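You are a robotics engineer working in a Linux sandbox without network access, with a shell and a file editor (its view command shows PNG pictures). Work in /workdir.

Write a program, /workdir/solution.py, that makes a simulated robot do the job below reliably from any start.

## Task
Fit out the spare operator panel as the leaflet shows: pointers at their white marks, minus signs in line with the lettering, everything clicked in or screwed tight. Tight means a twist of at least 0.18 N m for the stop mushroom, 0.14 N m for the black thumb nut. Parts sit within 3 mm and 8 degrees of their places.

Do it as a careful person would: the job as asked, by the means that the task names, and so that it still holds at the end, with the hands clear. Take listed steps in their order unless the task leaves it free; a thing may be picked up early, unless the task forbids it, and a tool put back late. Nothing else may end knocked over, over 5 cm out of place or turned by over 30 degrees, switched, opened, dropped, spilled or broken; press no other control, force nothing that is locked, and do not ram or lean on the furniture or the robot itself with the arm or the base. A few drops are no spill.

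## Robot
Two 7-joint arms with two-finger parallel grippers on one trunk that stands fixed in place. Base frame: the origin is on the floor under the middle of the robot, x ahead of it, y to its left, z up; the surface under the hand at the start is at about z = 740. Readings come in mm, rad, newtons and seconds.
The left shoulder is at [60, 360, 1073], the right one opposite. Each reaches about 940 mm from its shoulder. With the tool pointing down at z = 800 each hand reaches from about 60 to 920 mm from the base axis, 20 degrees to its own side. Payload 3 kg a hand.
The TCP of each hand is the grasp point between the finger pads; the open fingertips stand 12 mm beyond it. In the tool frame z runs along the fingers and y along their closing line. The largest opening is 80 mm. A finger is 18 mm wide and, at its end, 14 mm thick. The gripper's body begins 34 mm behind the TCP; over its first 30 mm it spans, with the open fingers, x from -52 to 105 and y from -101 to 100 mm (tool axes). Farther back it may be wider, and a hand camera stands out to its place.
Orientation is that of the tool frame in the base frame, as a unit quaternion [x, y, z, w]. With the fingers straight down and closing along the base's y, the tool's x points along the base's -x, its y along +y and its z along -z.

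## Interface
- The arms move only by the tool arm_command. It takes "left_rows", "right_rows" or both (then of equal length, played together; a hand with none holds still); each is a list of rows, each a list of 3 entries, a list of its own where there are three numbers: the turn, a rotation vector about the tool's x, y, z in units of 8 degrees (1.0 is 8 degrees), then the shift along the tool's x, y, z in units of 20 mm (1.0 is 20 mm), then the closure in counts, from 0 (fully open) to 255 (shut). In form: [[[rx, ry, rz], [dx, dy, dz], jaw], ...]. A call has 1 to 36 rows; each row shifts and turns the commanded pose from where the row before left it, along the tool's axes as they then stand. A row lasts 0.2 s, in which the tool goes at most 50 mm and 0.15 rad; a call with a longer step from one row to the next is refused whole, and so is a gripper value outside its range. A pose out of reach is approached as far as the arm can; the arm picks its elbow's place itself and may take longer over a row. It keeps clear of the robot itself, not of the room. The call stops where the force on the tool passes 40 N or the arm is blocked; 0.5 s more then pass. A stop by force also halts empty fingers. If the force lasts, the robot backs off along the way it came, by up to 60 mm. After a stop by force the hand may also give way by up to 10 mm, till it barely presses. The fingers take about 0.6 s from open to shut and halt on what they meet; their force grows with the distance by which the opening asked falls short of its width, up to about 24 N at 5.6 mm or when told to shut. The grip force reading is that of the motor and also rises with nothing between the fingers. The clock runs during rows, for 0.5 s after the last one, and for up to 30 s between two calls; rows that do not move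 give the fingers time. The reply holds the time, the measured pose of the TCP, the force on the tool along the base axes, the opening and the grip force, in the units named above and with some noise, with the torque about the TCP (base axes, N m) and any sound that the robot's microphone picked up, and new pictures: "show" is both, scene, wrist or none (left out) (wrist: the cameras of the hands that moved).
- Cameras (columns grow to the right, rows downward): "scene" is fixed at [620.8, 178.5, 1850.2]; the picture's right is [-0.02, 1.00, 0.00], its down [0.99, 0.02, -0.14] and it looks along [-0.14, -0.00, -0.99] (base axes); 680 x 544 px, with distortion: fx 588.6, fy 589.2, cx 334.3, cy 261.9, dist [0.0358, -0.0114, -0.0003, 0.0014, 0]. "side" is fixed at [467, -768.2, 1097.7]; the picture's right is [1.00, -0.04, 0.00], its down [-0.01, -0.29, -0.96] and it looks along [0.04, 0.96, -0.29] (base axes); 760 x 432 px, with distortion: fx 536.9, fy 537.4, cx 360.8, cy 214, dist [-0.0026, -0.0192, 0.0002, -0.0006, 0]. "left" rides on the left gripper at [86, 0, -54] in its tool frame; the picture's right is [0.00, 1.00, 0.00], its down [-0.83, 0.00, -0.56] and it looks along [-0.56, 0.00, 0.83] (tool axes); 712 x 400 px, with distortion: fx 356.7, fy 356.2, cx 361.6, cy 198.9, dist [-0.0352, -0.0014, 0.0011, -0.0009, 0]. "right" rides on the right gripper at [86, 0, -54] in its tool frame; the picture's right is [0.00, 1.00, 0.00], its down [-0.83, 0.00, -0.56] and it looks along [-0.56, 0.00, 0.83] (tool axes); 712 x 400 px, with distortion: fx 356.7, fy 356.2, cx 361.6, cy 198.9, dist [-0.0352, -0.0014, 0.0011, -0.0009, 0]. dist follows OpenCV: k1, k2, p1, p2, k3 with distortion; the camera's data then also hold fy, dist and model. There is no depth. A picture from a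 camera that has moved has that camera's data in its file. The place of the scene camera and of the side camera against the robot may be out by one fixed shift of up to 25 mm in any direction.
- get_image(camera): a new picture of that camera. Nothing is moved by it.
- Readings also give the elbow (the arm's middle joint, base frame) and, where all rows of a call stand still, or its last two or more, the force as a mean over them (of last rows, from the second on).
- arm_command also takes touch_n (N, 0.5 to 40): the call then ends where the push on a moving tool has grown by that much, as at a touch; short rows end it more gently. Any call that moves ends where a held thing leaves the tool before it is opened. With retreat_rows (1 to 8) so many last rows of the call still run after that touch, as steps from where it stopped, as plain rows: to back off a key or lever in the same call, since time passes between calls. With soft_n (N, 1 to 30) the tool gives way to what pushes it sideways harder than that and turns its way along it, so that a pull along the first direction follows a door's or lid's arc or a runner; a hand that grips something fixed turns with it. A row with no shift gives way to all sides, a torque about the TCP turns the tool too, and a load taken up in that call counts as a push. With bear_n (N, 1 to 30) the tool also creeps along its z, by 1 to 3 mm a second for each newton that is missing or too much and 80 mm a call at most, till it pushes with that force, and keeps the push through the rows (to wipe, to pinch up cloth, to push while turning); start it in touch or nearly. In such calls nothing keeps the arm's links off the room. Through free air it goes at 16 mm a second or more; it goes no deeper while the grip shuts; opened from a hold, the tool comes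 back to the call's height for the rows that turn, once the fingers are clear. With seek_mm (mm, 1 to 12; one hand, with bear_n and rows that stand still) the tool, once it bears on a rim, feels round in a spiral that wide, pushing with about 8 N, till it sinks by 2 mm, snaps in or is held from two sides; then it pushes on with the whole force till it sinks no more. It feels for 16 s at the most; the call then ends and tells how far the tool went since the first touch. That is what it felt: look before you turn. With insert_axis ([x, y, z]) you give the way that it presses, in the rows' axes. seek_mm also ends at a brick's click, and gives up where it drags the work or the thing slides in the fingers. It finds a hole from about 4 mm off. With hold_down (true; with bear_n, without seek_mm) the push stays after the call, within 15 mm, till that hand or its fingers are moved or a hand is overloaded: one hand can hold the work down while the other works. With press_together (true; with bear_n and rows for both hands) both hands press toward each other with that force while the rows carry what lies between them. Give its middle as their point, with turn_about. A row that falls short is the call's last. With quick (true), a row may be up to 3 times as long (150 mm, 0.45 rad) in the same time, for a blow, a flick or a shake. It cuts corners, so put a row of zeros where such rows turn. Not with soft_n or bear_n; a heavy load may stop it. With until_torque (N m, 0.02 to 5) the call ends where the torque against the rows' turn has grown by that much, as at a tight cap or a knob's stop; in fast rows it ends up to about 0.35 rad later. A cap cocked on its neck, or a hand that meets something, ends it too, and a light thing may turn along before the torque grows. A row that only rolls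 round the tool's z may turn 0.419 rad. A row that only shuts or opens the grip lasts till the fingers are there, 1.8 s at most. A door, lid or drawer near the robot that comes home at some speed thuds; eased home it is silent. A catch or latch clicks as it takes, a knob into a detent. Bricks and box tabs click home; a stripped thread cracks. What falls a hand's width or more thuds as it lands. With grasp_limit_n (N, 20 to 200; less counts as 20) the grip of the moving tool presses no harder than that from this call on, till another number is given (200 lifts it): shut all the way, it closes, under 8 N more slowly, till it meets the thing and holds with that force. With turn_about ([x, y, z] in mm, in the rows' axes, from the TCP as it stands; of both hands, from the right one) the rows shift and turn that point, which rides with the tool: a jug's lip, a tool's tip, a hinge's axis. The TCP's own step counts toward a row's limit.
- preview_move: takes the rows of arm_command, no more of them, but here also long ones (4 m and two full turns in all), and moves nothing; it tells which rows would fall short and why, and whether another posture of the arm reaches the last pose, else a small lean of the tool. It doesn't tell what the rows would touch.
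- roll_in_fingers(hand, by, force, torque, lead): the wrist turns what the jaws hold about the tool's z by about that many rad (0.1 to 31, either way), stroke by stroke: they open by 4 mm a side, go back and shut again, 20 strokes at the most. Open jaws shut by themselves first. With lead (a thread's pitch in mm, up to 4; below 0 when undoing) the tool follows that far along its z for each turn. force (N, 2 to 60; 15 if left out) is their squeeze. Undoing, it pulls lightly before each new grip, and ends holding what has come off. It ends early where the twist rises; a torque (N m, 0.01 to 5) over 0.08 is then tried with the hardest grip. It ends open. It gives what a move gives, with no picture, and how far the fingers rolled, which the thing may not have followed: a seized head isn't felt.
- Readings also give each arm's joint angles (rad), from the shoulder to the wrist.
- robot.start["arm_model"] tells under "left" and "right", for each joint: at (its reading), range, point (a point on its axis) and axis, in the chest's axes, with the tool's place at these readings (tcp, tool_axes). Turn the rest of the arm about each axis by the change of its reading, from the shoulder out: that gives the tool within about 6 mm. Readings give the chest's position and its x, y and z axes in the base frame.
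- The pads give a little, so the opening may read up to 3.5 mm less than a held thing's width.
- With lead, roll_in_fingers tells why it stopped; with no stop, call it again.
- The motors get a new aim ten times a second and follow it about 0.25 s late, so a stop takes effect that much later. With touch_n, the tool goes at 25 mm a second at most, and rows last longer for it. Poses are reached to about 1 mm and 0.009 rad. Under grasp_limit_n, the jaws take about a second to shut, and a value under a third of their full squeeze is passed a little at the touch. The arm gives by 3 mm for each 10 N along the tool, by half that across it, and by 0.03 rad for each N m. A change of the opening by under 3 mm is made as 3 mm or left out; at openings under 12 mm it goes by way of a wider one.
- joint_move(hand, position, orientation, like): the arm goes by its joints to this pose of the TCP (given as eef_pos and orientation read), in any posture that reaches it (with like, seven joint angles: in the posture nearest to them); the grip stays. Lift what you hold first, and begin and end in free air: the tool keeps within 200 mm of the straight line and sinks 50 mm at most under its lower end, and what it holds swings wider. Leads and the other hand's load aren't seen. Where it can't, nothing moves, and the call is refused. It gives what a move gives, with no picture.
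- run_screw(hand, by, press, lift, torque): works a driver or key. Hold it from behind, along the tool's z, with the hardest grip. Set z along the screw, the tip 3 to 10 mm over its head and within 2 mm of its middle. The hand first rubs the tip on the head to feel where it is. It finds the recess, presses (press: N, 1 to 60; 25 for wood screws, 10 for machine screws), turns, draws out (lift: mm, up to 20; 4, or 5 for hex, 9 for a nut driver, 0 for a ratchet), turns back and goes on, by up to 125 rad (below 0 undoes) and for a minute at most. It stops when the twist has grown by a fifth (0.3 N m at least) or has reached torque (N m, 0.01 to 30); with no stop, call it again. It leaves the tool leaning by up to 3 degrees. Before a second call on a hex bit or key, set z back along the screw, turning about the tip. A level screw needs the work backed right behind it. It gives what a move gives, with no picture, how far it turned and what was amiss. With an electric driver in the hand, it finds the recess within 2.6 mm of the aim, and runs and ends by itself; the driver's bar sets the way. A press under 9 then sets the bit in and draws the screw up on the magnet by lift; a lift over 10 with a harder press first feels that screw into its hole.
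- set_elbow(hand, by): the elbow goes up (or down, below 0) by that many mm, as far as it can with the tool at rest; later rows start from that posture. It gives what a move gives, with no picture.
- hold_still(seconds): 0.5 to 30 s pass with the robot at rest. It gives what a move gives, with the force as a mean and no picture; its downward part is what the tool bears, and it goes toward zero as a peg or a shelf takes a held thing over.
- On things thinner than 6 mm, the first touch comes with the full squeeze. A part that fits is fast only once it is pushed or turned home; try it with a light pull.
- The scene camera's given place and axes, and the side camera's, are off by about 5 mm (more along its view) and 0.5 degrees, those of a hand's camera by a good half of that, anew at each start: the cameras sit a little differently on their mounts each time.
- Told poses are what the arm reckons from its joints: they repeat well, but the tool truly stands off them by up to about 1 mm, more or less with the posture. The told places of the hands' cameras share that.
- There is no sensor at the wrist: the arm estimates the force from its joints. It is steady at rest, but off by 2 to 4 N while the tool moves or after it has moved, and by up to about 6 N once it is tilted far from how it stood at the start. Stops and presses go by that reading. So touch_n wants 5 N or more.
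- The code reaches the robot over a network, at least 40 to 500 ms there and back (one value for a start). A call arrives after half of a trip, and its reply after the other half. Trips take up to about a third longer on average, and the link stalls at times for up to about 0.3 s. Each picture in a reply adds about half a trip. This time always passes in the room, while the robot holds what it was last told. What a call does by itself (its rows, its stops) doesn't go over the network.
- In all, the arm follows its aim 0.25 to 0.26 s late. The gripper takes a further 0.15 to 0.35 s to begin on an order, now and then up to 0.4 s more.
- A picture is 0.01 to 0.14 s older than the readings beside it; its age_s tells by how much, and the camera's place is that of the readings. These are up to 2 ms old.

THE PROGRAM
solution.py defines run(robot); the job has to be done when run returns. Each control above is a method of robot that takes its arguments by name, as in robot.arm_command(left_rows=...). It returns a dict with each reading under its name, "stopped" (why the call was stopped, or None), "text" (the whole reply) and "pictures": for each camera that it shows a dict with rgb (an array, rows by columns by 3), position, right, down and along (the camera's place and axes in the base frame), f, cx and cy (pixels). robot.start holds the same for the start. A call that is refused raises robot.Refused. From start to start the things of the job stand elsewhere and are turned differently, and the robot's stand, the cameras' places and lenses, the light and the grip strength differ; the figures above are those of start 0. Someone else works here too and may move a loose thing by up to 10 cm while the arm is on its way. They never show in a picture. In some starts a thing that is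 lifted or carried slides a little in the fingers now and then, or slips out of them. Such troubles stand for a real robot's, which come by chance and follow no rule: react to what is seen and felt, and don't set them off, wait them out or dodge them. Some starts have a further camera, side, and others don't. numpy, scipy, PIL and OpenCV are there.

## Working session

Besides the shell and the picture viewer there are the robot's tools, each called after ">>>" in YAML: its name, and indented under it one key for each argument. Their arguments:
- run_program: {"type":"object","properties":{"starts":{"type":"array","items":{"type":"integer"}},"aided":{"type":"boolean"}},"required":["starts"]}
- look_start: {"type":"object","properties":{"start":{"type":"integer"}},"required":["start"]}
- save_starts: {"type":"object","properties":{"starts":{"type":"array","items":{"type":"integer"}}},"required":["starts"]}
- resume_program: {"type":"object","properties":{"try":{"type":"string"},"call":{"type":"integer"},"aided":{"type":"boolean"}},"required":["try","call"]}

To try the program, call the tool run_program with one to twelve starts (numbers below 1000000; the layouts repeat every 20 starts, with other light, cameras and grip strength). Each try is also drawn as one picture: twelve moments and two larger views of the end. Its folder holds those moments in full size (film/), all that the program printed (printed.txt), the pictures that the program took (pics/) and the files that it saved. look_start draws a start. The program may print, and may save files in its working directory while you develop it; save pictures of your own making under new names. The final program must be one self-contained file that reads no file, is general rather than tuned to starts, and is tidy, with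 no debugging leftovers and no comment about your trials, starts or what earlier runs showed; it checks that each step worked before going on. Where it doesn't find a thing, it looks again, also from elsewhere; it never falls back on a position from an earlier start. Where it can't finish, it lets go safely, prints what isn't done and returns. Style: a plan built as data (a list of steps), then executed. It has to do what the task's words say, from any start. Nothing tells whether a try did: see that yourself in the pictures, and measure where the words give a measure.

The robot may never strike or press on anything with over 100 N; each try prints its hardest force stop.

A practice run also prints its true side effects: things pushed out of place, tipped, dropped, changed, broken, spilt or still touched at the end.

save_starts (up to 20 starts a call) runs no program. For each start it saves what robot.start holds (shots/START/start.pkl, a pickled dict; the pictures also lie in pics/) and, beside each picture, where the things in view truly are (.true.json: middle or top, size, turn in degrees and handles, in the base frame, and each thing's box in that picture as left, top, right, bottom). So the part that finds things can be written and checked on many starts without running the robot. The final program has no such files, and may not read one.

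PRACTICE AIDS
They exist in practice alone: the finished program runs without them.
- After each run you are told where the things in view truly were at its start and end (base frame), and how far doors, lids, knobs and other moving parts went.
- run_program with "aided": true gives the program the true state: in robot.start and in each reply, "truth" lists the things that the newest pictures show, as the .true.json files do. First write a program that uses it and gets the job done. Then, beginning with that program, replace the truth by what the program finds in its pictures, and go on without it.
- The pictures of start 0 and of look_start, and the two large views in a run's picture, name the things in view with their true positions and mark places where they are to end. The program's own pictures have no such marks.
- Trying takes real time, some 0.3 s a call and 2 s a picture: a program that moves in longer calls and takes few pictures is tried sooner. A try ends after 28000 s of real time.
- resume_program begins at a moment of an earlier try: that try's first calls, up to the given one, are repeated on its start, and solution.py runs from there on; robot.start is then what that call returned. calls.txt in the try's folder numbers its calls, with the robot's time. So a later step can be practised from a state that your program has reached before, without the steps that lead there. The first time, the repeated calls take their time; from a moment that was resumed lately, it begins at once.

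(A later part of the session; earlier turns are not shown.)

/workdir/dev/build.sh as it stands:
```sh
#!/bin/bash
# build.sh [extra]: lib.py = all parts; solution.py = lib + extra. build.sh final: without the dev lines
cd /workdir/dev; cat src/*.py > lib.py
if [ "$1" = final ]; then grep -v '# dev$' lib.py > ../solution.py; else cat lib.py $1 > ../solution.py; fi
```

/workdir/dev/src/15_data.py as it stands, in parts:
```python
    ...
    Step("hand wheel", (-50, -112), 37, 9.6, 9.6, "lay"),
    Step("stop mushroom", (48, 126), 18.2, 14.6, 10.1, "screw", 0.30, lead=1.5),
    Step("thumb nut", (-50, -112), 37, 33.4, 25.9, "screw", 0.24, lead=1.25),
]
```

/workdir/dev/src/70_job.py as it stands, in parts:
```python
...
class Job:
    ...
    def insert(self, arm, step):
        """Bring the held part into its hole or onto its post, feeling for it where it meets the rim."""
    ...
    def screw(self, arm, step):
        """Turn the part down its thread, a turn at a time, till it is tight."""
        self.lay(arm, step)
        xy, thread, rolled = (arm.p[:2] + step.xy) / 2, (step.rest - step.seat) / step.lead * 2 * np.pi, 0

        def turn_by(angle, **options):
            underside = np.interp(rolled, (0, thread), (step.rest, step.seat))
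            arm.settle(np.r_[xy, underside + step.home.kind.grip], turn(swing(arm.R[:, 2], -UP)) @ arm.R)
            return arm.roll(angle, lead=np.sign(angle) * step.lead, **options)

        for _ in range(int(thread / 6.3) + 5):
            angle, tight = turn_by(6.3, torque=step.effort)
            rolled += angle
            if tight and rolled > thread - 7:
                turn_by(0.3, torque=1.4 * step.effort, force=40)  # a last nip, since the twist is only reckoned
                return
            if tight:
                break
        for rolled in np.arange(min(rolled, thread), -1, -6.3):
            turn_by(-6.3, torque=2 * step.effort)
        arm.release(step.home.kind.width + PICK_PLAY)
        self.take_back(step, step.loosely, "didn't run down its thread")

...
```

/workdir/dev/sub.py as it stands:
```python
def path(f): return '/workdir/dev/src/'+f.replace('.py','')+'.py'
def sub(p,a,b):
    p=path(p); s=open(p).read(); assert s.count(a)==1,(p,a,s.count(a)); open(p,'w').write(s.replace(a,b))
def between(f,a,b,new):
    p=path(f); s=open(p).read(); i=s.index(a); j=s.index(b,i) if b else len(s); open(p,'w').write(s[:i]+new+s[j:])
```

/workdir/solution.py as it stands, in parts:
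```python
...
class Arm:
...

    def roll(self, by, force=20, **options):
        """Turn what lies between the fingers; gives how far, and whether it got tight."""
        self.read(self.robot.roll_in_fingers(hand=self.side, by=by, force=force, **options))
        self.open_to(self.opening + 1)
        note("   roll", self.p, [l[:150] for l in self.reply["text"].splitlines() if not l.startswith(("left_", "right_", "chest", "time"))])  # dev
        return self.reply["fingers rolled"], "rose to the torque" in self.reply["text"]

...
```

>>> run_program:
  starts: [255,261,262,263,264,266]

```text
start 255: the program ran to its end; ended at 1848 s after 944 calls; force stops 0; side effects: none; picture: runs/037_start255/film.png
truly, at the start (base frame, mm): stop collar middle [787.0, 360.0, 745.0], turned 81.0 degrees; scale ring middle [863.0, -231.0, 744.0], turned 173.0 degrees; hand feed wheel middle [894.0, -92.0, 748.0], turned 100.0 degrees; green lamp lens middle [854.0, 482.0, 751.0], turned -66.0 degrees; orange lamp lens middle [542.0, -9.0, 751.0], turned 76.0 degrees; red lamp lens middle [906.0, 156.0, 751.0], turned -2.0 degrees; green push button middle [613.0, 474.0, 753.0], turned -59.0 degrees; red push button middle [929.0, 376.0, 753.0], turned -117.0 degrees; white push button middle [619.0, 122.0, 753.0], turned 113.0 degrees; blue push button middle [620.0, 268.0, 753.0], turned -102.0 degrees; pointer knob middle [680.0, 289.0, 749.0], turned 165.0 degrees; pointer knob middle [544.0, 277.0, 749.0], turned 152.0 degrees; pointer knob middle [456.0, -248.0, 749.0], turned -130.0 degrees; white plus keycap middle [791.0, -174.0, 750.0], turned -40.0 degrees; yellow minus keycap middle [619.0, -267.0, 750.0], turned 144.0 degrees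; yellow minus keycap middle [552.0, 35.0, 750.0], turned 128.0 degrees
truly, at the end (base frame, mm): stop collar middle [773.0, 177.0, 791.0], turned 95.0 degrees; scale ring middle [675.0, -61.0, 790.0], turned 158.0 degrees; hand feed wheel middle [675.0, -61.0, 804.0], turned 39.0 degrees; green lamp lens middle [783.0, 112.0, 790.0], turned 90.0 degrees; orange lamp lens middle [783.0, 72.0, 790.0], turned 101.0 degrees; red lamp lens middle [783.0, 32.0, 790.0], turned 104.0 degrees; green push button middle [670.0, 185.0, 788.0], turned -59.0 degrees; red push button middle [670.0, 137.0, 788.0], turned -68.0 degrees; white push button middle [670.0, 89.0, 788.0], turned 173.0 degrees; blue push button middle [670.0, 41.0, 788.0], turned -101.0 degrees; pointer knob middle [729.0, 116.0, 798.0], turned -91.0 degrees; pointer knob middle [729.0, 64.0, 798.0], turned -90.0 degrees; pointer knob middle [729.0, 12.0, 798.0], turned -90.0 degrees; white plus keycap middle [797.0, -62.0, 788.0], turned -89.0 degrees; yellow minus keycap middle [737.0, -62.0, 788.0], turned -90.0 degrees; yellow minus keycap middle [767.0, -32.0, 788.0], turned 91.0 degrees
Trying again: the red button isn't where it was.
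The panel is fitted out.

start 261: the program ran to its end; ended at 1963 s after 836 calls; force stops 0; side effects: none; picture: runs/037_start261/film.png
truly, at the start (base frame, mm): stop collar middle [677.0, 309.0, 745.0], turned -150.0 degrees; scale ring middle [779.0, -223.0, 744.0], turned 7.0 degrees; hand feed wheel middle [793.0, 4.0, 748.0], turned -61.0 degrees; green lamp lens middle [792.0, 271.0, 751.0], turned -115.0 degrees; orange lamp lens middle [462.0, 397.0, 751.0], turned 118.0 degrees; red lamp lens middle [477.0, 6.0, 751.0], turned 156.0 degrees; green push button middle [441.0, 278.0, 753.0], turned 97.0 degrees; red push button middle [785.0, 341.0, 753.0], turned 108.0 degrees; white push button middle [780.0, 160.0, 753.0], turned 164.0 degrees; blue push button middle [615.0, 231.0, 753.0], turned -61.0 degrees; pointer knob middle [609.0, 432.0, 749.0], turned -123.0 degrees; pointer knob middle [499.0, 128.0, 749.0], turned 144.0 degrees; pointer knob middle [593.0, -209.0, 749.0], turned 151.0 degrees; white plus keycap middle [650.0, -343.0, 750.0], turned -20.0 degrees; yellow minus keycap middle [682.0, -431.0, 750.0], turned -161.0 degrees; yellow minus keycap middle [765.0, -302.0, 750.0], turned -62.0 degrees
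truly, at the end (base frame, mm): stop collar middle [674.0, 126.0, 791.0], turned -135.0 degrees; scale ring middle [575.0, -111.0, 790.0], turned 22.0 degrees; hand feed wheel middle [575.0, -111.0, 804.0], turned -91.0 degrees; green lamp lens middle [683.0, 62.0, 790.0], turned 162.0 degrees; orange lamp lens middle [683.0, 22.0, 790.0], turned 136.0 degrees; red lamp lens middle [683.0, -18.0, 790.0], turned -39.0 degrees; green push button middle [570.0, 135.0, 788.0], turned 97.0 degrees; red push button middle [570.0, 87.0, 788.0], turned 138.0 degrees; white push button middle [570.0, 39.0, 788.0], turned 180.0 degrees; blue push button middle [570.0, -9.0, 788.0], turned -61.0 degrees; pointer knob middle [629.0, -38.0, 798.0], turned -90.0 degrees; pointer knob middle [629.0, 14.0, 798.0], turned -89.0 degrees; pointer knob middle [629.0, 66.0, 798.0], turned -91.0 degrees; white plus keycap middle [697.0, -112.0, 788.0], turned 0.0 degrees; yellow minus keycap middle [637.0, -112.0, 788.0], turned -89.0 degrees; yellow minus keycap middle [667.0, -82.0, 788.0], turned -90.0 degrees
Trying again: the knob isn't where it was.
The panel is fitted out.

start 262: the program ran to its end; ended at 1691 s after 877 calls; force stops 0; side effects: none; picture: runs/037_start262/film.png
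truly, at the start (base frame, mm): stop collar middle [566.0, 413.0, 745.0], turned 174.0 degrees; scale ring middle [623.0, -178.0, 744.0], turned -178.0 degrees; hand feed wheel middle [585.0, -291.0, 748.0], turned 43.0 degrees; green lamp lens middle [494.0, 205.0, 751.0], turned -97.0 degrees; orange lamp lens middle [782.0, -14.0, 751.0], turned 4.0 degrees; red lamp lens middle [740.0, 280.0, 751.0], turned 127.0 degrees; green push button middle [546.0, 499.0, 753.0], turned -111.0 degrees; red push button middle [461.0, 8.0, 753.0], turned 70.0 degrees; white push button middle [664.0, 359.0, 753.0], turned -104.0 degrees; blue push button middle [773.0, 163.0, 753.0], turned -36.0 degrees; pointer knob middle [853.0, 381.0, 749.0], turned 92.0 degrees; pointer knob middle [501.0, 422.0, 749.0], turned -37.0 degrees; pointer knob middle [488.0, -106.0, 749.0], turned -173.0 degrees; white plus keycap middle [650.0, -432.0, 750.0], turned -50.0 degrees; yellow minus keycap middle [763.0, -163.0, 750.0], turned 116.0 degrees; yellow minus keycap middle [696.0, -337.0, 750.0], turned -156.0 degrees
truly, at the end (base frame, mm): stop collar middle [672.0, 176.0, 791.0], turned -178.0 degrees; scale ring middle [575.0, -62.0, 790.0], turned 152.0 degrees; hand feed wheel middle [575.0, -62.0, 804.0], turned 43.0 degrees; green lamp lens middle [683.0, 112.0, 790.0], turned 169.0 degrees; orange lamp lens middle [683.0, 72.0, 790.0], turned 88.0 degrees; red lamp lens middle [683.0, 32.0, 790.0], turned 93.0 degrees; green push button middle [570.0, 185.0, 788.0], turned -111.0 degrees; red push button middle [570.0, 137.0, 788.0], turned 70.0 degrees; white push button middle [570.0, 89.0, 788.0], turned -104.0 degrees; blue push button middle [570.0, 41.0,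 788.0], turned -20.0 degrees; pointer knob middle [629.0, 12.0, 798.0], turned -90.0 degrees; pointer knob middle [629.0, 64.0, 798.0], turned -89.0 degrees; pointer knob middle [629.0, 116.0, 798.0], turned -91.0 degrees; white plus keycap middle [667.0, -92.0, 788.0], turned 0.0 degrees; yellow minus keycap middle [667.0, -32.0, 788.0], turned 90.0 degrees; yellow minus keycap middle [637.0, -62.0, 788.0], turned 90.0 degrees
Trying again: the part slipped out of the fingers.
Trying again: the stop collar slipped out of the fingers.
The panel is fitted out.

start 263: the program ran to its end; ended at 1430 s after 745 calls; force stops 0; side effects: none; picture: runs/037_start263/film.png
truly, at the start (base frame, mm): stop collar middle [381.0, 309.0, 745.0], turned -91.0 degrees; scale ring middle [449.0, -5.0, 744.0], turned 129.0 degrees; hand feed wheel middle [759.0, -206.0, 748.0], turned -9.0 degrees; green lamp lens middle [587.0, 473.0, 751.0], turned -163.0 degrees; orange lamp lens middle [654.0, 346.0, 751.0], turned 21.0 degrees; red lamp lens middle [469.0, 362.0, 751.0], turned 18.0 degrees; green push button middle [403.0, 142.0, 753.0], turned 85.0 degrees; red push button middle [696.0, 462.0, 753.0], turned 167.0 degrees; white push button middle [479.0, 160.0, 753.0], turned 60.0 degrees; blue push button middle [587.0, 345.0, 753.0], turned 37.0 degrees; pointer knob middle [750.0, 183.0, 749.0], turned -165.0 degrees; pointer knob middle [677.0, 286.0, 749.0], turned 81.0 degrees; pointer knob middle [756.0, -87.0, 749.0], turned -175.0 degrees; white plus keycap middle [618.0, -215.0, 750.0], turned -90.0 degrees; yellow minus keycap middle [473.0, -140.0, 750.0], turned -115.0 degrees; yellow minus keycap middle [669.0, -230.0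, 750.0], turned -175.0 degrees
truly, at the end (base frame, mm): stop collar middle [673.0, 175.0, 791.0], turned -76.0 degrees; scale ring middle [575.0, -62.0, 790.0], turned 129.0 degrees; hand feed wheel middle [575.0, -62.0, 804.0], turned -9.0 degrees; green lamp lens middle [683.0, 112.0, 790.0], turned 117.0 degrees; orange lamp lens middle [683.0, 72.0, 790.0], turned 101.0 degrees; red lamp lens middle [683.0, 32.0, 790.0], turned 99.0 degrees; green push button middle [570.0, 185.0, 788.0], turned 84.0 degrees; red push button middle [570.0, 137.0, 788.0], turned 166.0 degrees; white push button middle [570.0, 89.0, 788.0], turned 90.0 degrees; blue push button middle [570.0, 41.0, 788.0], turned 37.0 degrees; pointer knob middle [629.0, 64.0, 798.0], turned -90.0 degrees; pointer knob middle [629.0, 116.0, 798.0], turned -90.0 degrees; pointer knob middle [629.0, 12.0, 798.0], turned -90.0 degrees; white plus keycap middle [667.0, -92.0, 788.0], turned -90.0 degrees; yellow minus keycap middle [637.0, -62.0, 788.0], turned -90.0 degrees; yellow minus keycap middle [667.0, -32.0, 788.0], turned 90.0 degrees
The panel is fitted out.

start 264: the program ran to its end; ended at 2147 s after 890 calls; force stops 0; side effects: none; picture: runs/037_start264/film.png
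truly, at the start (base frame, mm): stop collar middle [717.0, -85.0, 745.0], turned 11.0 degrees; scale ring middle [707.0, -229.0, 744.0], turned 163.0 degrees; hand feed wheel middle [573.0, -390.0, 748.0], turned 166.0 degrees; green lamp lens middle [705.0, 377.0, 751.0], turned 73.0 degrees; orange lamp lens middle [489.0, 212.0, 751.0], turned 2.0 degrees; red lamp lens middle [538.0, 216.0, 751.0], turned 1.0 degrees; green push button middle [431.0, -24.0, 753.0], turned 45.0 degrees; red push button middle [446.0, 56.0, 753.0], turned 171.0 degrees; white push button middle [622.0, 182.0, 753.0], turned 9.0 degrees; blue push button middle [373.0, 307.0, 753.0], turned -57.0 degrees; pointer knob middle [552.0, 432.0, 749.0], turned -59.0 degrees; pointer knob middle [396.0, 233.0, 749.0], turned 145.0 degrees; pointer knob middle [541.0, -317.0, 749.0], turned -10.0 degrees; white plus keycap middle [310.0, -246.0, 750.0], turned 9.0 degrees; yellow minus keycap middle [637.0, -286.0, 750.0], turned 169.0 degrees; yellow minus keycap middle [438.0, -80.0, 750.0], turned 179.0 degrees
truly, at the end (base frame, mm): stop collar middle [623.0, 76.0, 791.0], turned 42.0 degrees; scale ring middle [525.0, -162.0, 790.0], turned 178.0 degrees; hand feed wheel middle [525.0, -161.0, 804.0], turned 166.0 degrees; green lamp lens middle [633.0, 12.0, 790.0], turned 105.0 degrees; orange lamp lens middle [633.0, -28.0, 790.0], turned 138.0 degrees; red lamp lens middle [633.0, -68.0, 790.0], turned 121.0 degrees; green push button middle [520.0, 85.0, 788.0], turned 46.0 degrees; red push button middle [520.0, 37.0, 788.0], turned 126.0 degrees; white push button middle [520.0, -11.0, 788.0], turned 9.0 degrees; blue push button middle [520.0, -59.0, 788.0], turned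 -57.0 degrees; pointer knob middle [579.0, -88.0, 798.0], turned -90.0 degrees; pointer knob middle [579.0, 16.0, 798.0], turned -88.0 degrees; pointer knob middle [579.0, -36.0, 798.0], turned -91.0 degrees; white plus keycap middle [647.0, -162.0, 788.0], turned 0.0 degrees; yellow minus keycap middle [617.0, -132.0, 788.0], turned 90.0 degrees; yellow minus keycap middle [587.0, -162.0, 788.0], turned -90.0 degrees
Trying again: the thumb nut didn't run down its thread.
The panel is fitted out.

start 266: the program ran to its end; ended at 1596 s after 830 calls; force stops 0; side effects: none; picture: runs/037_start266/film.png
truly, at the start (base frame, mm): stop collar middle [804.0, 263.0, 745.0], turned 170.0 degrees; scale ring middle [816.0, -424.0, 744.0], turned 29.0 degrees; hand feed wheel middle [495.0, -322.0, 748.0], turned 65.0 degrees; green lamp lens middle [770.0, -12.0, 751.0], turned 45.0 degrees; orange lamp lens middle [757.0, 146.0, 751.0], turned 165.0 degrees; red lamp lens middle [772.0, 84.0, 751.0], turned 14.0 degrees; green push button middle [396.0, 39.0, 753.0], turned 118.0 degrees; red push button middle [750.0, 328.0, 753.0], turned 6.0 degrees; white push button middle [548.0, 384.0, 753.0], turned -117.0 degrees; blue push button middle [721.0, 246.0, 753.0], turned 30.0 degrees; pointer knob middle [533.0, 215.0, 749.0], turned -102.0 degrees; pointer knob middle [688.0, 313.0, 749.0], turned 27.0 degrees; pointer knob middle [464.0, -207.0, 749.0], turned -118.0 degrees; white plus keycap middle [570.0, -329.0, 750.0], turned 46.0 degrees; yellow minus keycap middle [712.0, -320.0, 750.0], turned 63.0 degrees; yellow minus keycap middle [516.0, -494.0, 750.0], turned 66.0 degrees
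truly, at the end (base frame, mm): stop collar middle [673.0, 76.0, 791.0], turned -175.0 degrees; scale ring middle [575.0, -161.0, 790.0], turned 29.0 degrees; hand feed wheel middle [575.0, -161.0, 804.0], turned 65.0 degrees; green lamp lens middle [683.0, 12.0, 790.0], turned -35.0 degrees; orange lamp lens middle [683.0, -28.0, 790.0], turned 95.0 degrees; red lamp lens middle [683.0, -68.0, 790.0], turned 102.0 degrees; green push button middle [570.0, 85.0, 788.0], turned 118.0 degrees; red push button middle [570.0, 37.0, 788.0], turned 5.0 degrees; white push button middle [570.0, -11.0, 788.0], turned -117.0 degrees; blue push button middle [570.0, -59.0, 788.0], turned 30.0 degrees; pointer knob middle [629.0, 16.0, 798.0], turned -89.0 degrees; pointer knob middle [629.0, -88.0, 798.0], turned -91.0 degrees; pointer knob middle [629.0, -36.0, 798.0], turned -90.0 degrees; white plus keycap middle [667.0, -192.0, 788.0], turned 90.0 degrees; yellow minus keycap middle [667.0, -132.0, 788.0], turned 90.0 degrees; yellow minus keycap middle [637.0, -162.0, 788.0], turned 90.0 degrees
The panel is fitted out.
```

```bash
cd /workdir; for s in 255 261 262 263 264 266; do echo == $s; grep -h "roll\|NO VIEW\|STOPPED\|REFUSED" runs/037_start$s/log.txt | cut -c1-170; done; sed -n '/STEP thumb nut/,$p' runs/037_start264/log.txt | grep -v roll | cut -c1-200
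```

```text
== 255
   roll [ 47.9 126.8  40.3] ['fingers rolled: 6.301', 'strokes: 3']
   roll [ 48.  127.   38.7] ['fingers rolled: 6.301', 'strokes: 4']
   roll [ 48.4 127.3  37.1] ['fingers rolled: 6.301', 'strokes: 4']
   roll [ 47.8 126.6  37.3] ['fingers rolled: 0.035', 'strokes: 2', 'stopped: the twist at the wrist rose to the torque asked for']
   roll [ 48.1 126.8  36.9] ['fingers rolled: 0.0', 'strokes: 2', 'stopped: the twist at the wrist rose to the torque asked for']
   roll [ -50.8 -113.5   49. ] ['fingers rolled: 6.301', 'strokes: 3']
   roll [ -51.  -113.1   47.9] ['fingers rolled: 6.301', 'strokes: 3']
   roll [ -50.7 -113.3   46.8] ['fingers rolled: 6.301', 'strokes: 3']
   roll [ -50.6 -113.2   45.2] ['fingers rolled: 6.301', 'strokes: 3']
   roll [ -50.6 -113.    42.6] ['fingers rolled: 6.301', 'strokes: 3']
   roll [ -50.5 -113.3   42.3] ['fingers rolled: 5.69', 'strokes: 4', 'stopped: the twist at the wrist rose to the torque asked for']
   roll [ -50.1 -113.3   43.1] ['fingers rolled: 0.297', 'strokes: 1']
== 261
   REFUSED [ -8.5 148.5 200. ] [-1.   0.7  1.4  2.5  0.2 -0.3 -1. ] [-1.   0.7  1.4  2.5  0.2 -0.3 -1. ]
   roll [ 47.8 125.   39.7] ['fingers rolled: 6.301', 'strokes: 3']
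   roll [ 47.  124.9  38.1] ['fingers rolled: 6.301', 'strokes: 3']
   roll [ 47.2 125.   36.8] ['fingers rolled: 6.301', 'strokes: 3']
   roll [ 46.9 125.   36.9] ['fingers rolled: 0.035', 'strokes: 2', 'stopped: the twist at the wrist rose to the torque asked for']
   roll [ 47.4 124.9  37.9] ['fingers rolled: 0.017', 'strokes: 2', 'stopped: the twist at the wrist rose to the torque asked for']
   roll [ -49.3 -111.3   49.4] ['fingers rolled: 6.301', 'strokes: 4']
   roll [ -49.2 -111.4   48.1] ['fingers rolled: 6.301', 'strokes: 4']
   roll [ -49.3 -111.5   46.1] ['fingers rolled: 6.301', 'strokes: 4']
   roll [ -48.9 -111.4   45.6] ['fingers rolled: 6.301', 'strokes: 4']
   roll [ -48.7 -111.7   43.8] ['fingers rolled: 6.301', 'strokes: 4']
   roll [ -49.2 -111.2   41.8] ['fingers rolled: 6.301', 'strokes: 4']
   roll [ -48.  -111.6   43.4] ['fingers rolled: 6.301', 'strokes: 4']
   roll [ -48.2 -111.1   43.7] ['fingers rolled: 6.301', 'strokes: 5']
   roll [ -48.6 -111.6   42.3] ['fingers rolled: 6.301', 'strokes: 4']
   roll [ -49.2 -111.2   42.2] ['fingers rolled: 1.257', 'strokes: 3', 'stopped: the twist at the wrist rose to the torque asked for']
   roll [ -49.  -111.    43.5] ['fingers rolled: 0.297', 'strokes: 1']
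== 262
   STOPPED: stopped in row 6 (left hand): the held thing left the tool; the commanded pose is now the measured one [ 44.6 131.2  61. ] [0.  0.3 0.5]
   STOPPED: stopped in row 1 (left hand): the held thing left the tool; the commanded pose is now the measured one [ 48.1 125.3  58.2] [-0.4 -1.1  0.5]
   roll [ 47.6 124.7  39.2] ['fingers rolled: 6.301', 'strokes: 3']
   roll [ 47.8 124.9  37.4] ['fingers rolled: 6.301', 'strokes: 3']
   roll [ 47.7 124.7  36.7] ['fingers rolled: 6.301', 'strokes: 3']
   roll [ 49.  125.1  37.5] ['fingers rolled: 0.017', 'strokes: 2', 'stopped: the twist at the wrist rose to the torque asked for']
   roll [ 49.  124.8  36.4] ['fingers rolled: 0.017', 'strokes: 2', 'stopped: the twist at the wrist rose to the torque asked for']
   roll [ -50.3 -110.2   49.2] ['fingers rolled: 6.301', 'strokes: 3']
   roll [ -50.4 -110.2   48.2] ['fingers rolled: 6.301', 'strokes: 3']
   roll [ -50.5 -110.    46.1] ['fingers rolled: 6.301', 'strokes: 3']
   roll [ -49.8 -110.4   45.5] ['fingers rolled: 6.301', 'strokes: 3']
   roll [ -50.1 -110.3   43.9] ['fingers rolled: 6.301', 'strokes: 3']
   roll [ -50.4 -110.3   43.1] ['fingers rolled: 5.585', 'strokes: 5', 'stopped: the twist at the wrist rose to the torque asked for']
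   roll [ -50.5 -110.3   43.2] ['fingers rolled: 0.017', 'strokes: 2', 'stopped: the twist at the wrist rose to the torque asked for']
== 263
   roll [ 49.3 126.4  39.8] ['fingers rolled: 6.301', 'strokes: 3']
   roll [ 49.3 126.6  38.3] ['fingers rolled: 6.301', 'strokes: 3']
   roll [ 49.5 126.6  36.2] ['fingers rolled: 6.301', 'strokes: 3']
   roll [ 48.1 126.4  37.6] ['fingers rolled: 0.035', 'strokes: 2', 'stopped: the twist at the wrist rose to the torque asked for']
   roll [ 48.7 126.4  37. ] ['fingers rolled: 0.297', 'strokes: 1']
   roll [ -50.9 -112.3   48.5] ['fingers rolled: 6.301', 'strokes: 3']
   roll [ -51.2 -111.9   47.4] ['fingers rolled: 6.301', 'strokes: 3']
   roll [ -50.7 -112.2   46.8] ['fingers rolled: 6.301', 'strokes: 3']
   roll [ -51.2 -112.    44.9] ['fingers rolled: 6.301', 'strokes: 3']
   roll [ -51.  -111.9   44.8] ['fingers rolled: 6.301', 'strokes: 3']
   roll [ -51.  -112.    43.7] ['fingers rolled: 5.829', 'strokes: 4', 'stopped: the twist at the wrist rose to the torque asked for']
   roll [ -49.9 -112.2   42. ] ['fingers rolled: 0.297', 'strokes: 1']
== 264
   roll [ 49.5 126.2  39.8] ['fingers rolled: 6.301', 'strokes: 3']
   roll [ 49.3 126.2  39.4] ['fingers rolled: 6.301', 'strokes: 4']
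   roll [ 49.1 126.   37.5] ['fingers rolled: 6.301', 'strokes: 4']
   roll [ 47.7 125.3  37. ] ['fingers rolled: 0.035', 'strokes: 2', 'stopped: the twist at the wrist rose to the torque asked for']
   roll [ 48.1 125.6  37. ] ['fingers rolled: 0.017', 'strokes: 2', 'stopped: the twist at the wrist rose to the torque asked for']
   roll [ -51.3 -112.8   49.2] ['fingers rolled: 6.301', 'strokes: 4']
   roll [ -51.2 -113.    47.5] ['fingers rolled: 6.301', 'strokes: 4']
   roll [ -51.4 -113.1   46. ] ['fingers rolled: 6.301', 'strokes: 4']
   roll [ -51.8 -112.8   45.3] ['fingers rolled: 6.301', 'strokes: 4']
   roll [ -51.5 -112.8   43.5] ['fingers rolled: 6.301', 'strokes: 4']
   roll [ -51.5 -112.9   42.2] ['fingers rolled: 6.301', 'strokes: 4']
   roll [ -51.5 -112.7   43.1] ['fingers rolled: 6.301', 'strokes: 6']
   roll [ -51.4 -112.7   44.4] ['fingers rolled: 6.301', 'strokes: 4']
   roll [ -50.2 -113.4   43.6] ['fingers rolled: 6.301', 'strokes: 4']
   roll [ -50.7 -113.1   43.6] ['fingers rolled: 6.301', 'strokes: 4']
   roll [ -51.5 -112.9   43.8] ['fingers rolled: -6.301', 'strokes: 3']
   roll [ -51.7 -112.8   45.5] ['fingers rolled: -6.301', 'strokes: 4']
   roll [ -51.1 -113.    46.7] ['fingers rolled: -6.301', 'strokes: 4']
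   roll [ -51.4 -112.8   48.2] ['fingers rolled: -6.301', 'strokes: 4']
   roll [ -51.6 -112.5   49.6] ['fingers rolled: -6.301', 'strokes: 4']
   roll [ -51.8 -112.7   50.3] ['fingers rolled: -6.301', 'strokes: 4']
   roll [ -50.9 -113.5   56.4] ['fingers rolled: -4.887', 'strokes: 3', 'stopped: it has come off its thread and is still held']
   roll [ -51.1 -112.9   49.1] ['fingers rolled: 6.301', 'strokes: 4']
   roll [ -51.9 -112.4   47.3] ['fingers rolled: 6.301', 'strokes: 3']
   roll [ -51.4 -112.8   45.7] ['fingers rolled: 6.301', 'strokes: 3']
   roll [ -51.4 -113.    44.1] ['fingers rolled: 6.301', 'strokes: 3']
   roll [ -51.4 -113.1   43. ] ['fingers rolled: 6.301', 'strokes: 3']
   roll [ -51.4 -113.    42.9] ['fingers rolled: 6.301', 'strokes: 3']
   roll [ -51.3 -113.3   42.4] ['fingers rolled: 6.301', 'strokes: 3']
   roll [ -51.3 -112.3   42.5] ['fingers rolled: 1.117', 'strokes: 3', 'stopped: the twist at the wrist rose to the torque asked for']
   roll [ -50.8 -111.8   42.3] ['fingers rolled: 0.297', 'strokes: 1']
== 266
   roll [ 48.6 127.   39. ] ['fingers rolled: 6.301', 'strokes: 3']
   roll [ 47.8 127.5  39.2] ['fingers rolled: 6.301', 'strokes: 3']
   roll [ 47.4 127.6  36.8] ['fingers rolled: 6.301', 'strokes: 3']
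   roll [ 48.6 126.6  37. ] ['fingers rolled: 0.035', 'strokes: 2', 'stopped: the twist at the wrist rose to the torque asked for']
   roll [ 48.5 126.7  36.6] ['fingers rolled: 0.017', 'strokes: 2', 'stopped: the twist at the wrist rose to the torque asked for']
   roll [ -50.1 -110.8   48.9] ['fingers rolled: 6.301', 'strokes: 4']
   roll [ -49.7 -111.    47.5] ['fingers rolled: 6.301', 'strokes: 4']
   roll [ -49.6 -110.9   46. ] ['fingers rolled: 6.301', 'strokes: 4']
   roll [ -49.8 -110.8   44.7] ['fingers rolled: 6.301', 'strokes: 4']
   roll [ -49.5 -111.1   43.3] ['fingers rolled: 6.301', 'strokes: 4']
   roll [ -49.1 -111.5   42.5] ['fingers rolled: 6.301', 'strokes: 4']
   roll [ -48.8 -111.2   42.9] ['fingers rolled: 0.035', 'strokes: 2', 'stopped: the twist at the wrist rose to the torque asked for']
   roll [ -49.5 -111.1   42.3] ['fingers rolled: 0.297', 'strokes: 1']
STEP thumb nut (-50, -112) attempt 0 t 1149.4
  move right [-216.5  -64.2  -38.4] cost 2.7 yaw -15 pitch -10 w 26 doubt 0.0 -> [ -50.  -112.    25.9] pitch 10
   sight [-216.   -62.5  -38.4] tilt 0 agreement 1.83 match 0.91 n 2 
  move right [-216.   -62.5  -38.4] cost 2.3 yaw -15 pitch -10 w 26 doubt 0.0 -> [ -50.  -112.    25.9] pitch 10
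   agree [-0.7 -0.7  0. ] turn 0.0 share 0.87 match 0.97 
   grip [-0.4 -0.4 -0.1] w 25.3 of 25.5 [ 2.  -2.3  0.1] 27.0
   hold [ 0.   0.5 -0. ] share 0.82 w 25.3 
   in [ 0.1 -0.8  7.9] [ 2.7 -1.8  1.6] underside 33.8 short 0.0
   agree [-0.2 -1.   0. ] turn 0.0 share 0.86 match 0.92 
   grip [-0.9 -0.5 -0.2] w 25.0 of 25.5 [-3.  -1.9  1. ] 27.0
TROUBLE the thumb nut didn't run down its thread
   hold [ 0.   1.  -0.4] share 0.87 w 25.0 
   down [0.7 0.1 0.1] [ 1.6 -1.3  1.4] short 0.0
STEP thumb nut (-50, -112) attempt 1 t 1816.7
  move right [  25.  -325.   -38.4] cost 1.4 yaw -75 pitch -0 w 26 doubt 0.0 -> [ -50.  -112.    25.9] pitch 0
   sight [  26.1 -324.   -38.4] tilt 0 agreement 1.86 match 0.90 n 2 
  move right [  26.1 -324.   -38.4] cost 1.5 yaw -75 pitch -0 w 26 doubt 0.0 -> [ -50.  -112.    25.9] pitch 0
   agree [-0.1 -0.6  0. ] turn 0.0 share 0.87 match 0.97 
   grip [ 0.5 -0.2  0.1] w 25.0 of 25.5 [ 0.4 -0.6 -0.1] 27.5
   hold [ 0.   0.4 -0.6] share 0.73 w 25.0 
   in [-0.5 -0.7  8.5] [-3.1 -4.2 -1.9] underside 34.4 short 0.0
   agree [ 0.4  0.4 -0. ] turn 0.0 share 0.71 match 0.86 
LOOK plus keycap
   agree [ 0.4 -0.8  0. ] turn -0.0 share 0.78 match 0.60 
LOOK plus keycap
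   agree [ 0.8 -0.9  0. ] turn 1.5 share 0.95 match 0.48 
LOOK minus keycap
   agree [ 0.7 -0.8  0. ] turn 0.2 share 0.96 match 0.89 
LOOK thumb nut
   agree [ 0.6 -0.9 -0. ] turn 0.0 share 0.87 match 0.59 
LOOK minus keycap
   agree [ 1.2 -0.6  0. ] turn 1.5 share 0.95 match 0.88 
LOOK knob
   agree [ 0.9 -0.5  0. ] turn -0.1 share 1.00 match 0.82 
LOOK red lens
   agree [ 0.5 -0.2  0. ] turn 0.0 share 0.81 match 0.91 
LOOK blue button
   agree [ 0.  -0.7  0. ] turn 0.0 share 0.79 match 0.86 
LOOK knob
   agree [ 0.8 -0.4  0. ] turn -0.8 share 1.00 match 0.85 
LOOK orange lens
   agree [ 0.2 -0.4  0. ] turn 0.0 share 0.94 match 0.92 
LOOK white button
   agree [-0.1 -0.1  0. ] turn 0.0 share 0.72 match 0.78 
LOOK green lens
   agree [-0.5  0.1  0. ] turn 0.0 share 0.87 match 0.90 
LOOK knob
   agree [ 0.2 -0.3  0. ] turn 1.4 share 0.86 match 0.08 
LOOK red button
   agree [-0.3 -0.1  0. ] turn 0.0 share 0.81 match 0.84 
LOOK stop mushroom
   agree [ 0.6 -0.1  0. ] turn 0.0 share 0.91 match 0.95 
LOOK green button
   agree [-0.3  0.6  0. ] turn 0.0 share 0.85 match 0.83 
```

```bash
cd /workdir; grep -n "roll" runs/037_start264/calls.txt | sed -n '4,16p' | tr '\n' ';'; cat > dev/x_tight.py <<'EOF'
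import numpy as np
def run(robot):
    s = robot.start
    side = min(("left", "right"), key=lambda k: s[k + "_eef_pos"][2])
    home = np.array(s[side + "_eef_pos"]); home[2] = 828.5
    from scipy.spatial.transform import Rotation
    last = [s]
    def roll(by, T, force=15):
        r = last[0]
        R = Rotation.from_quat(r[side + "_orientation"]).as_matrix()
        d = R.T @ (home - r[side + "_eef_pos"]) / 20
        robot.arm_command(**{side + "_rows": [[[0,0,0], d.tolist(), 110], [[0,0,0],[0,0,0],110]]})
        r = last[0] = robot.roll_in_fingers(hand=side, by=by, torque=T, lead=np.sign(by) * 1.25, force=force)
        return "%.2f/%d%s" % (r["fingers rolled"], r["strokes"], "" if not r["stopped"] else "T" if "rose" in r["stopped"] else r["stopped"])
    for force in (10, 15, 20, 40):
        for T in (0.14, 0.18, 0.21, 0.24):
            print(force, T, [roll(2, T, force) for _ in range(3)])
EOF
cp dev/x_tight.py solution.py
```

```text
689:689 1132.4 s roll_in_fingers;693:693 1148.6 s roll_in_fingers;724:724 1224.2 s roll_in_fingers;728:728 1256.6 s roll_in_fingers;732:732 1289.1 s roll_in_fingers;736:736 1321.9 s roll_in_fingers;740:740 1354.3 s roll_in_fingers;742:742 1385.2 s roll_in_fingers;746:746 1433.1 s roll_in_fingers;750:750 1467.8 s roll_in_fingers;752:752 1503.7 s roll_in_fingers;756:756 1540.4 s roll_in_fingers;758:758 1567.5 s roll_in_fingers;
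```

>>> resume_program:
  try: "037_start264"
  call: 746

```text
start 264: the program ran to its end; ended at 2423 s after 96 calls; force stops 0; side effects: none; picture: runs/038_start264/film.png
truly, at the start (base frame, mm): stop collar middle [717.0, -85.0, 745.0], turned 11.0 degrees; scale ring middle [707.0, -229.0, 744.0], turned 163.0 degrees; hand feed wheel middle [573.0, -390.0, 748.0], turned 166.0 degrees; green lamp lens middle [705.0, 377.0, 751.0], turned 73.0 degrees; orange lamp lens middle [489.0, 212.0, 751.0], turned 2.0 degrees; red lamp lens middle [538.0, 216.0, 751.0], turned 1.0 degrees; green push button middle [431.0, -24.0, 753.0], turned 45.0 degrees; red push button middle [446.0, 56.0, 753.0], turned 171.0 degrees; white push button middle [622.0, 182.0, 753.0], turned 9.0 degrees; blue push button middle [373.0, 307.0, 753.0], turned -57.0 degrees; pointer knob middle [552.0, 432.0, 749.0], turned -59.0 degrees; pointer knob middle [396.0, 233.0, 749.0], turned 145.0 degrees; pointer knob middle [541.0, -317.0, 749.0], turned -10.0 degrees; white plus keycap middle [310.0, -246.0, 750.0], turned 9.0 degrees; yellow minus keycap middle [637.0, -286.0, 750.0], turned 169.0 degrees; yellow minus keycap middle [438.0, -80.0, 750.0], turned 179.0 degrees
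truly, at the end (base frame, mm): stop collar middle [623.0, 76.0, 791.0], turned 42.0 degrees; scale ring middle [525.0, -162.0, 790.0], turned 178.0 degrees; hand feed wheel middle [525.0, -161.0, 804.0], turned 166.0 degrees; green lamp lens middle [633.0, 12.0, 790.0], turned 105.0 degrees; orange lamp lens middle [633.0, -28.0, 790.0], turned 138.0 degrees; red lamp lens middle [633.0, -68.0, 790.0], turned 121.0 degrees; green push button middle [520.0, 85.0, 788.0], turned 46.0 degrees; red push button middle [520.0, 37.0, 788.0], turned 126.0 degrees; white push button middle [520.0, -11.0, 788.0], turned 9.0 degrees; blue push button middle [520.0, -59.0, 788.0], turned -57.0 degrees; pointer knob middle [579.0, -88.0, 798.0], turned -90.0 degrees; pointer knob middle [579.0, 16.0, 798.0], turned -88.0 degrees; pointer knob middle [579.0, -36.0, 798.0], turned -91.0 degrees; white plus keycap middle [647.0, -162.0, 788.0], turned 0.0 degrees; yellow minus keycap middle [617.0, -132.0, 788.0], turned 90.0 degrees; yellow minus keycap middle [587.0, -162.0, 788.0], turned -90.0 degrees
10 0.14 ['0.04/2T', '0.02/2T', '0.02/2T']
10 0.18 ['2.01/2', '0.30/2T', '0.28/2T']
10 0.21 ['2.01/5', '2.01/4', '2.01/4']
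10 0.24 ['2.01/4', '2.01/3', '2.01/3']
15 0.14 ['0.04/2T', '0.02/2T', '0.02/2T']
15 0.18 ['0.04/2T', '0.75/3T', '0.38/2T']
15 0.21 ['2.01/3', '0.04/2T', '2.01/4']
15 0.24 ['2.01/2', '2.01/2', '2.01/3']
20 0.14 ['0.04/2T', '0.00/2T', '0.02/2T']
20 0.18 ['2.01/4', '0.04/2T', '0.04/2T']
20 0.21 ['2.01/3', '2.01/3', '2.01/4']
20 0.24 ['2.01/3', '2.01/3', '2.01/2']
40 0.14 ['0.00/2T', '0.00/2T', '0.00/2T']
40 0.18 ['0.00/2T', '0.00/2T', '0.00/2T']
40 0.21 ['0.02/2T', '0.02/2T', '0.72/2T']
40 0.24 ['0.04/2T', '0.02/2T', '0.38/2T']
```

```bash
cd /workdir/dev; for d in ../runs/02[4-9]_* ../runs/037_*; do grep -h "^   grip" $d/log.txt 2>/dev/null | awk '{print $NF}' | sort -n | awk '{a[NR]=$1} END{if(NR) printf "%s ", a[int(NR/2)+1]}'; done; echo
cat > /tmp/e.py <<'EOF'
import sys; sys.path.insert(0,'/workdir/dev')
from sub import *
between('70_job', '''        for _ in range(int(thread / 6.3) + 5):''', '''        for rolled in np.arange(min(rolled''', '''        for _ in range(int(thread / 6.3) + 6):
            angle, tight = turn_by(6.3, torque=step.effort, force=15 if rolled < thread - 8 else 40)
            rolled += angle
            if tight and rolled > thread - 2:
                turn_by(2, torque=2 * step.effort, force=40)  # a last nip, since the twist is only reckoned
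                return
''')
sub('70_job', '''turn_by(-6.3, torque=2 * step.effort)''', '''turn_by(-6.3, torque=3 * step.effort, force=40)''')
sub('60_arm', '''    def roll(self, by, force=20, **options):''', '''    def roll(self, by, **options):''')
sub('60_arm', '''by=by, force=force, **options''', '''by=by, **options''')
sub('15_data', '''"screw", 0.30,''', '''"screw", 0.24,''')
sub('15_data', '''"screw", 0.24, lead=1.25''', '''"screw", 0.17, lead=1.25''')
EOF
python3 /tmp/e.py; sed -n '/def screw/,/take_back/p' src/70_job.py; grep -n '"screw"' src/15_data.py; ./build.sh; python3 -m py_compile ../solution.py
```

```text
25.1 25.8 36.0 36.1 41.8 31.0 35.0 38.1 35.9 34.1 34.1 27.1 34.9 27.0 31.1 27.0 33.0 43.0 28.0 24.0 32.9 36.1 26.0 39.8 26.9 27.0 39.0 21.0 27.0 34.1 
    def screw(self, arm, step):
        """Turn the part down its thread, a turn at a time, till it is tight."""
        self.lay(arm, step)
        xy, thread, rolled = (arm.p[:2] + step.xy) / 2, (step.rest - step.seat) / step.lead * 2 * np.pi, 0

        def turn_by(angle, **options):
            underside = np.interp(rolled, (0, thread), (step.rest, step.seat))
            arm.settle(np.r_[xy, underside + step.home.kind.grip], turn(swing(arm.R[:, 2], -UP)) @ arm.R)
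            return arm.roll(angle, lead=np.sign(angle) * step.lead, **options)

        for _ in range(int(thread / 6.3) + 6):
            angle, tight = turn_by(6.3, torque=step.effort, force=15 if rolled < thread - 8 else 40)
            rolled += angle
            if tight and rolled > thread - 2:
                turn_by(2, torque=2 * step.effort, force=40)  # a last nip, since the twist is only reckoned
                return
        for rolled in np.arange(min(rolled, thread), -1, -6.3):
            turn_by(-6.3, torque=3 * step.effort, force=40)
        arm.release(step.home.kind.width + PICK_PLAY)
        self.take_back(step, step.loosely, "didn't run down its thread")
128:    means: str         # "click", "lay" or "screw"
162:    Step("stop mushroom", (48, 126), 18.2, 14.6, 10.1, "screw", 0.24, lead=1.5),
163:    Step("thumb nut", (-50, -112), 37, 33.4, 25.9, "screw", 0.17, lead=1.25),
```

```bash
cd /workdir; grep -n "roll" runs/037_start262/calls.txt | tr '\n' ';'; cat > dev/x_tight.py <<'EOF'
import numpy as np
def run(robot):
    s = robot.start
    side = min(("left", "right"), key=lambda k: s[k + "_eef_pos"][2])
    for T in (0.34, 0.45, 0.6, 0.8, 1.2, 2):
        r = robot.roll_in_fingers(hand=side, by=1, torque=T, lead=0.01, force=60)
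        print(T, r[side + "_eef_pos"], r["fingers rolled"], [l[:100] for l in r["text"].splitlines() if l.startswith(("heard", "stopped", "strokes"))])
EOF
cp dev/x_tight.py solution.py
```

```text
787:787 1290.7 s roll_in_fingers;791:791 1324.3 s roll_in_fingers;795:795 1357.8 s roll_in_fingers;799:799 1374.3 s roll_in_fingers;803:803 1390.2 s roll_in_fingers;834:834 1468.7 s roll_in_fingers;838:838 1501.5 s roll_in_fingers;840:840 1532.2 s roll_in_fingers;844:844 1565.0 s roll_in_fingers;848:848 1597.4 s roll_in_fingers;852:852 1645.8 s roll_in_fingers;856:856 1662.1 s roll_in_fingers;
```

>>> resume_program:
  try: "037_start262"
  call: 856

```text
start 262: the program ran to its end; ended at 1742 s after 6 calls; force stops 0; side effects: none; picture: runs/039_start262/film.png
truly, at the start (base frame, mm): stop collar middle [566.0, 413.0, 745.0], turned 174.0 degrees; scale ring middle [623.0, -178.0, 744.0], turned -178.0 degrees; hand feed wheel middle [585.0, -291.0, 748.0], turned 43.0 degrees; green lamp lens middle [494.0, 205.0, 751.0], turned -97.0 degrees; orange lamp lens middle [782.0, -14.0, 751.0], turned 4.0 degrees; red lamp lens middle [740.0, 280.0, 751.0], turned 127.0 degrees; green push button middle [546.0, 499.0, 753.0], turned -111.0 degrees; red push button middle [461.0, 8.0, 753.0], turned 70.0 degrees; white push button middle [664.0, 359.0, 753.0], turned -104.0 degrees; blue push button middle [773.0, 163.0, 753.0], turned -36.0 degrees; pointer knob middle [853.0, 381.0, 749.0], turned 92.0 degrees; pointer knob middle [501.0, 422.0, 749.0], turned -37.0 degrees; pointer knob middle [488.0, -106.0, 749.0], turned -173.0 degrees; white plus keycap middle [650.0, -432.0, 750.0], turned -50.0 degrees; yellow minus keycap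 middle [763.0, -163.0, 750.0], turned 116.0 degrees; yellow minus keycap middle [696.0, -337.0, 750.0], turned -156.0 degrees
truly, at the end (base frame, mm): stop collar middle [672.0, 176.0, 791.0], turned -178.0 degrees; scale ring middle [575.0, -62.0, 790.0], turned 152.0 degrees; hand feed wheel middle [575.0, -62.0, 804.0], turned 43.0 degrees; green lamp lens middle [683.0, 112.0, 790.0], turned 169.0 degrees; orange lamp lens middle [683.0, 72.0, 790.0], turned 88.0 degrees; red lamp lens middle [683.0, 32.0, 790.0], turned 93.0 degrees; green push button middle [570.0, 185.0, 788.0], turned -111.0 degrees; red push button middle [570.0, 137.0, 788.0], turned 70.0 degrees; white push button middle [570.0, 89.0, 788.0], turned -104.0 degrees; blue push button middle [570.0, 41.0, 788.0], turned -20.0 degrees; pointer knob middle [629.0, 12.0, 798.0], turned -90.0 degrees; pointer knob middle [629.0, 64.0, 798.0], turned -89.0 degrees; pointer knob middle [629.0, 116.0, 798.0], turned -91.0 degrees; white plus keycap middle [667.0, -92.0, 788.0], turned 0.0 degrees; yellow minus keycap middle [667.0, -32.0, 788.0], turned 90.0 degrees; yellow minus keycap middle [637.0, -62.0, 788.0], turned 90.0 degrees
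0.34 [575.1, -62.5, 828.9] 0.035 ['strokes: 2', 'stopped: the twist at the wrist rose to the torque asked for']
0.45 [575.0, -62.4, 828.9] 0.035 ['strokes: 2', 'stopped: the twist at the wrist rose to the torque asked for']
0.6 [575.2, -62.4, 828.9] 0.995 ['strokes: 1']
0.8 [576.0, -62.9, 828.8] 0.995 ['strokes: 2']
1.2 [576.9, -62.9, 828.9] 0.995 ['strokes: 2']
2 [575.6, -62.2, 829.4] 0.995 ['strokes: 2']
```

>>> resume_program:
  try: "037_start262"
  call: 803

```text
start 262: the program ran to its end; ended at 1492 s after 6 calls; force stops 0; side effects: none; picture: runs/040_start262/film.png
truly, at the start (base frame, mm): stop collar middle [566.0, 413.0, 745.0], turned 174.0 degrees; scale ring middle [623.0, -178.0, 744.0], turned -178.0 degrees; hand feed wheel middle [585.0, -291.0, 748.0], turned 43.0 degrees; green lamp lens middle [494.0, 205.0, 751.0], turned -97.0 degrees; orange lamp lens middle [782.0, -14.0, 751.0], turned 4.0 degrees; red lamp lens middle [740.0, 280.0, 751.0], turned 127.0 degrees; green push button middle [546.0, 499.0, 753.0], turned -111.0 degrees; red push button middle [461.0, 8.0, 753.0], turned 70.0 degrees; white push button middle [664.0, 359.0, 753.0], turned -104.0 degrees; blue push button middle [773.0, 163.0, 753.0], turned -36.0 degrees; pointer knob middle [853.0, 381.0, 749.0], turned 92.0 degrees; pointer knob middle [501.0, 422.0, 749.0], turned -37.0 degrees; pointer knob middle [488.0, -106.0, 749.0], turned -173.0 degrees; white plus keycap middle [650.0, -432.0, 750.0], turned -50.0 degrees; yellow minus keycap middle [763.0, -163.0, 750.0], turned 116.0 degrees; yellow minus keycap middle [696.0, -337.0, 750.0], turned -156.0 degrees
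truly, at the end (base frame, mm): stop collar middle [672.0, 176.0, 791.0], turned -178.0 degrees; scale ring middle [575.0, -62.0, 790.0], turned 152.0 degrees; hand feed wheel middle [575.0, -62.0, 804.0], turned 43.0 degrees; green lamp lens middle [683.0, 112.0, 790.0], turned 169.0 degrees; orange lamp lens middle [683.0, 72.0, 790.0], turned 88.0 degrees; red lamp lens middle [683.0, 32.0, 790.0], turned 93.0 degrees; green push button middle [570.0, 185.0, 788.0], turned -111.0 degrees; red push button middle [570.0, 137.0, 788.0], turned 70.0 degrees; white push button middle [570.0, 89.0, 788.0], turned -104.0 degrees; blue push button middle [570.0, 41.0, 788.0], turned -20.0 degrees; pointer knob middle [629.0, 12.0, 798.0], turned -90.0 degrees; pointer knob middle [629.0, 64.0, 798.0], turned -89.0 degrees; pointer knob middle [629.0, 116.0, 798.0], turned -91.0 degrees; white plus keycap middle [667.0, -92.0, 788.0], turned 0.0 degrees; yellow minus keycap middle [667.0, -32.0, 788.0], turned 90.0 degrees; yellow minus keycap middle [637.0, -62.0, 788.0], turned 90.0 degrees
0.34 [675.0, 175.6, 822.7] 0.0 ['strokes: 2', 'stopped: the twist at the wrist rose to the torque asked for']
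0.45 [675.2, 175.2, 822.4] 0.105 ['strokes: 2', 'stopped: the twist at the wrist rose to the torque asked for']
0.6 [675.7, 174.8, 821.7] 0.105 ['strokes: 2', 'stopped: the twist at the wrist rose to the torque asked for']
0.8 [675.8, 174.7, 821.3] 0.0 ['strokes: 2', 'stopped: the twist at the wrist rose to the torque asked for']
1.2 [676.6, 175.8, 821.4] 0.995 ['strokes: 3']
2 [676.1, 173.7, 821.4] 0.995 ['strokes: 2']
```

```bash
cd /workdir/dev; ./build.sh
```

```text
(no output)
```

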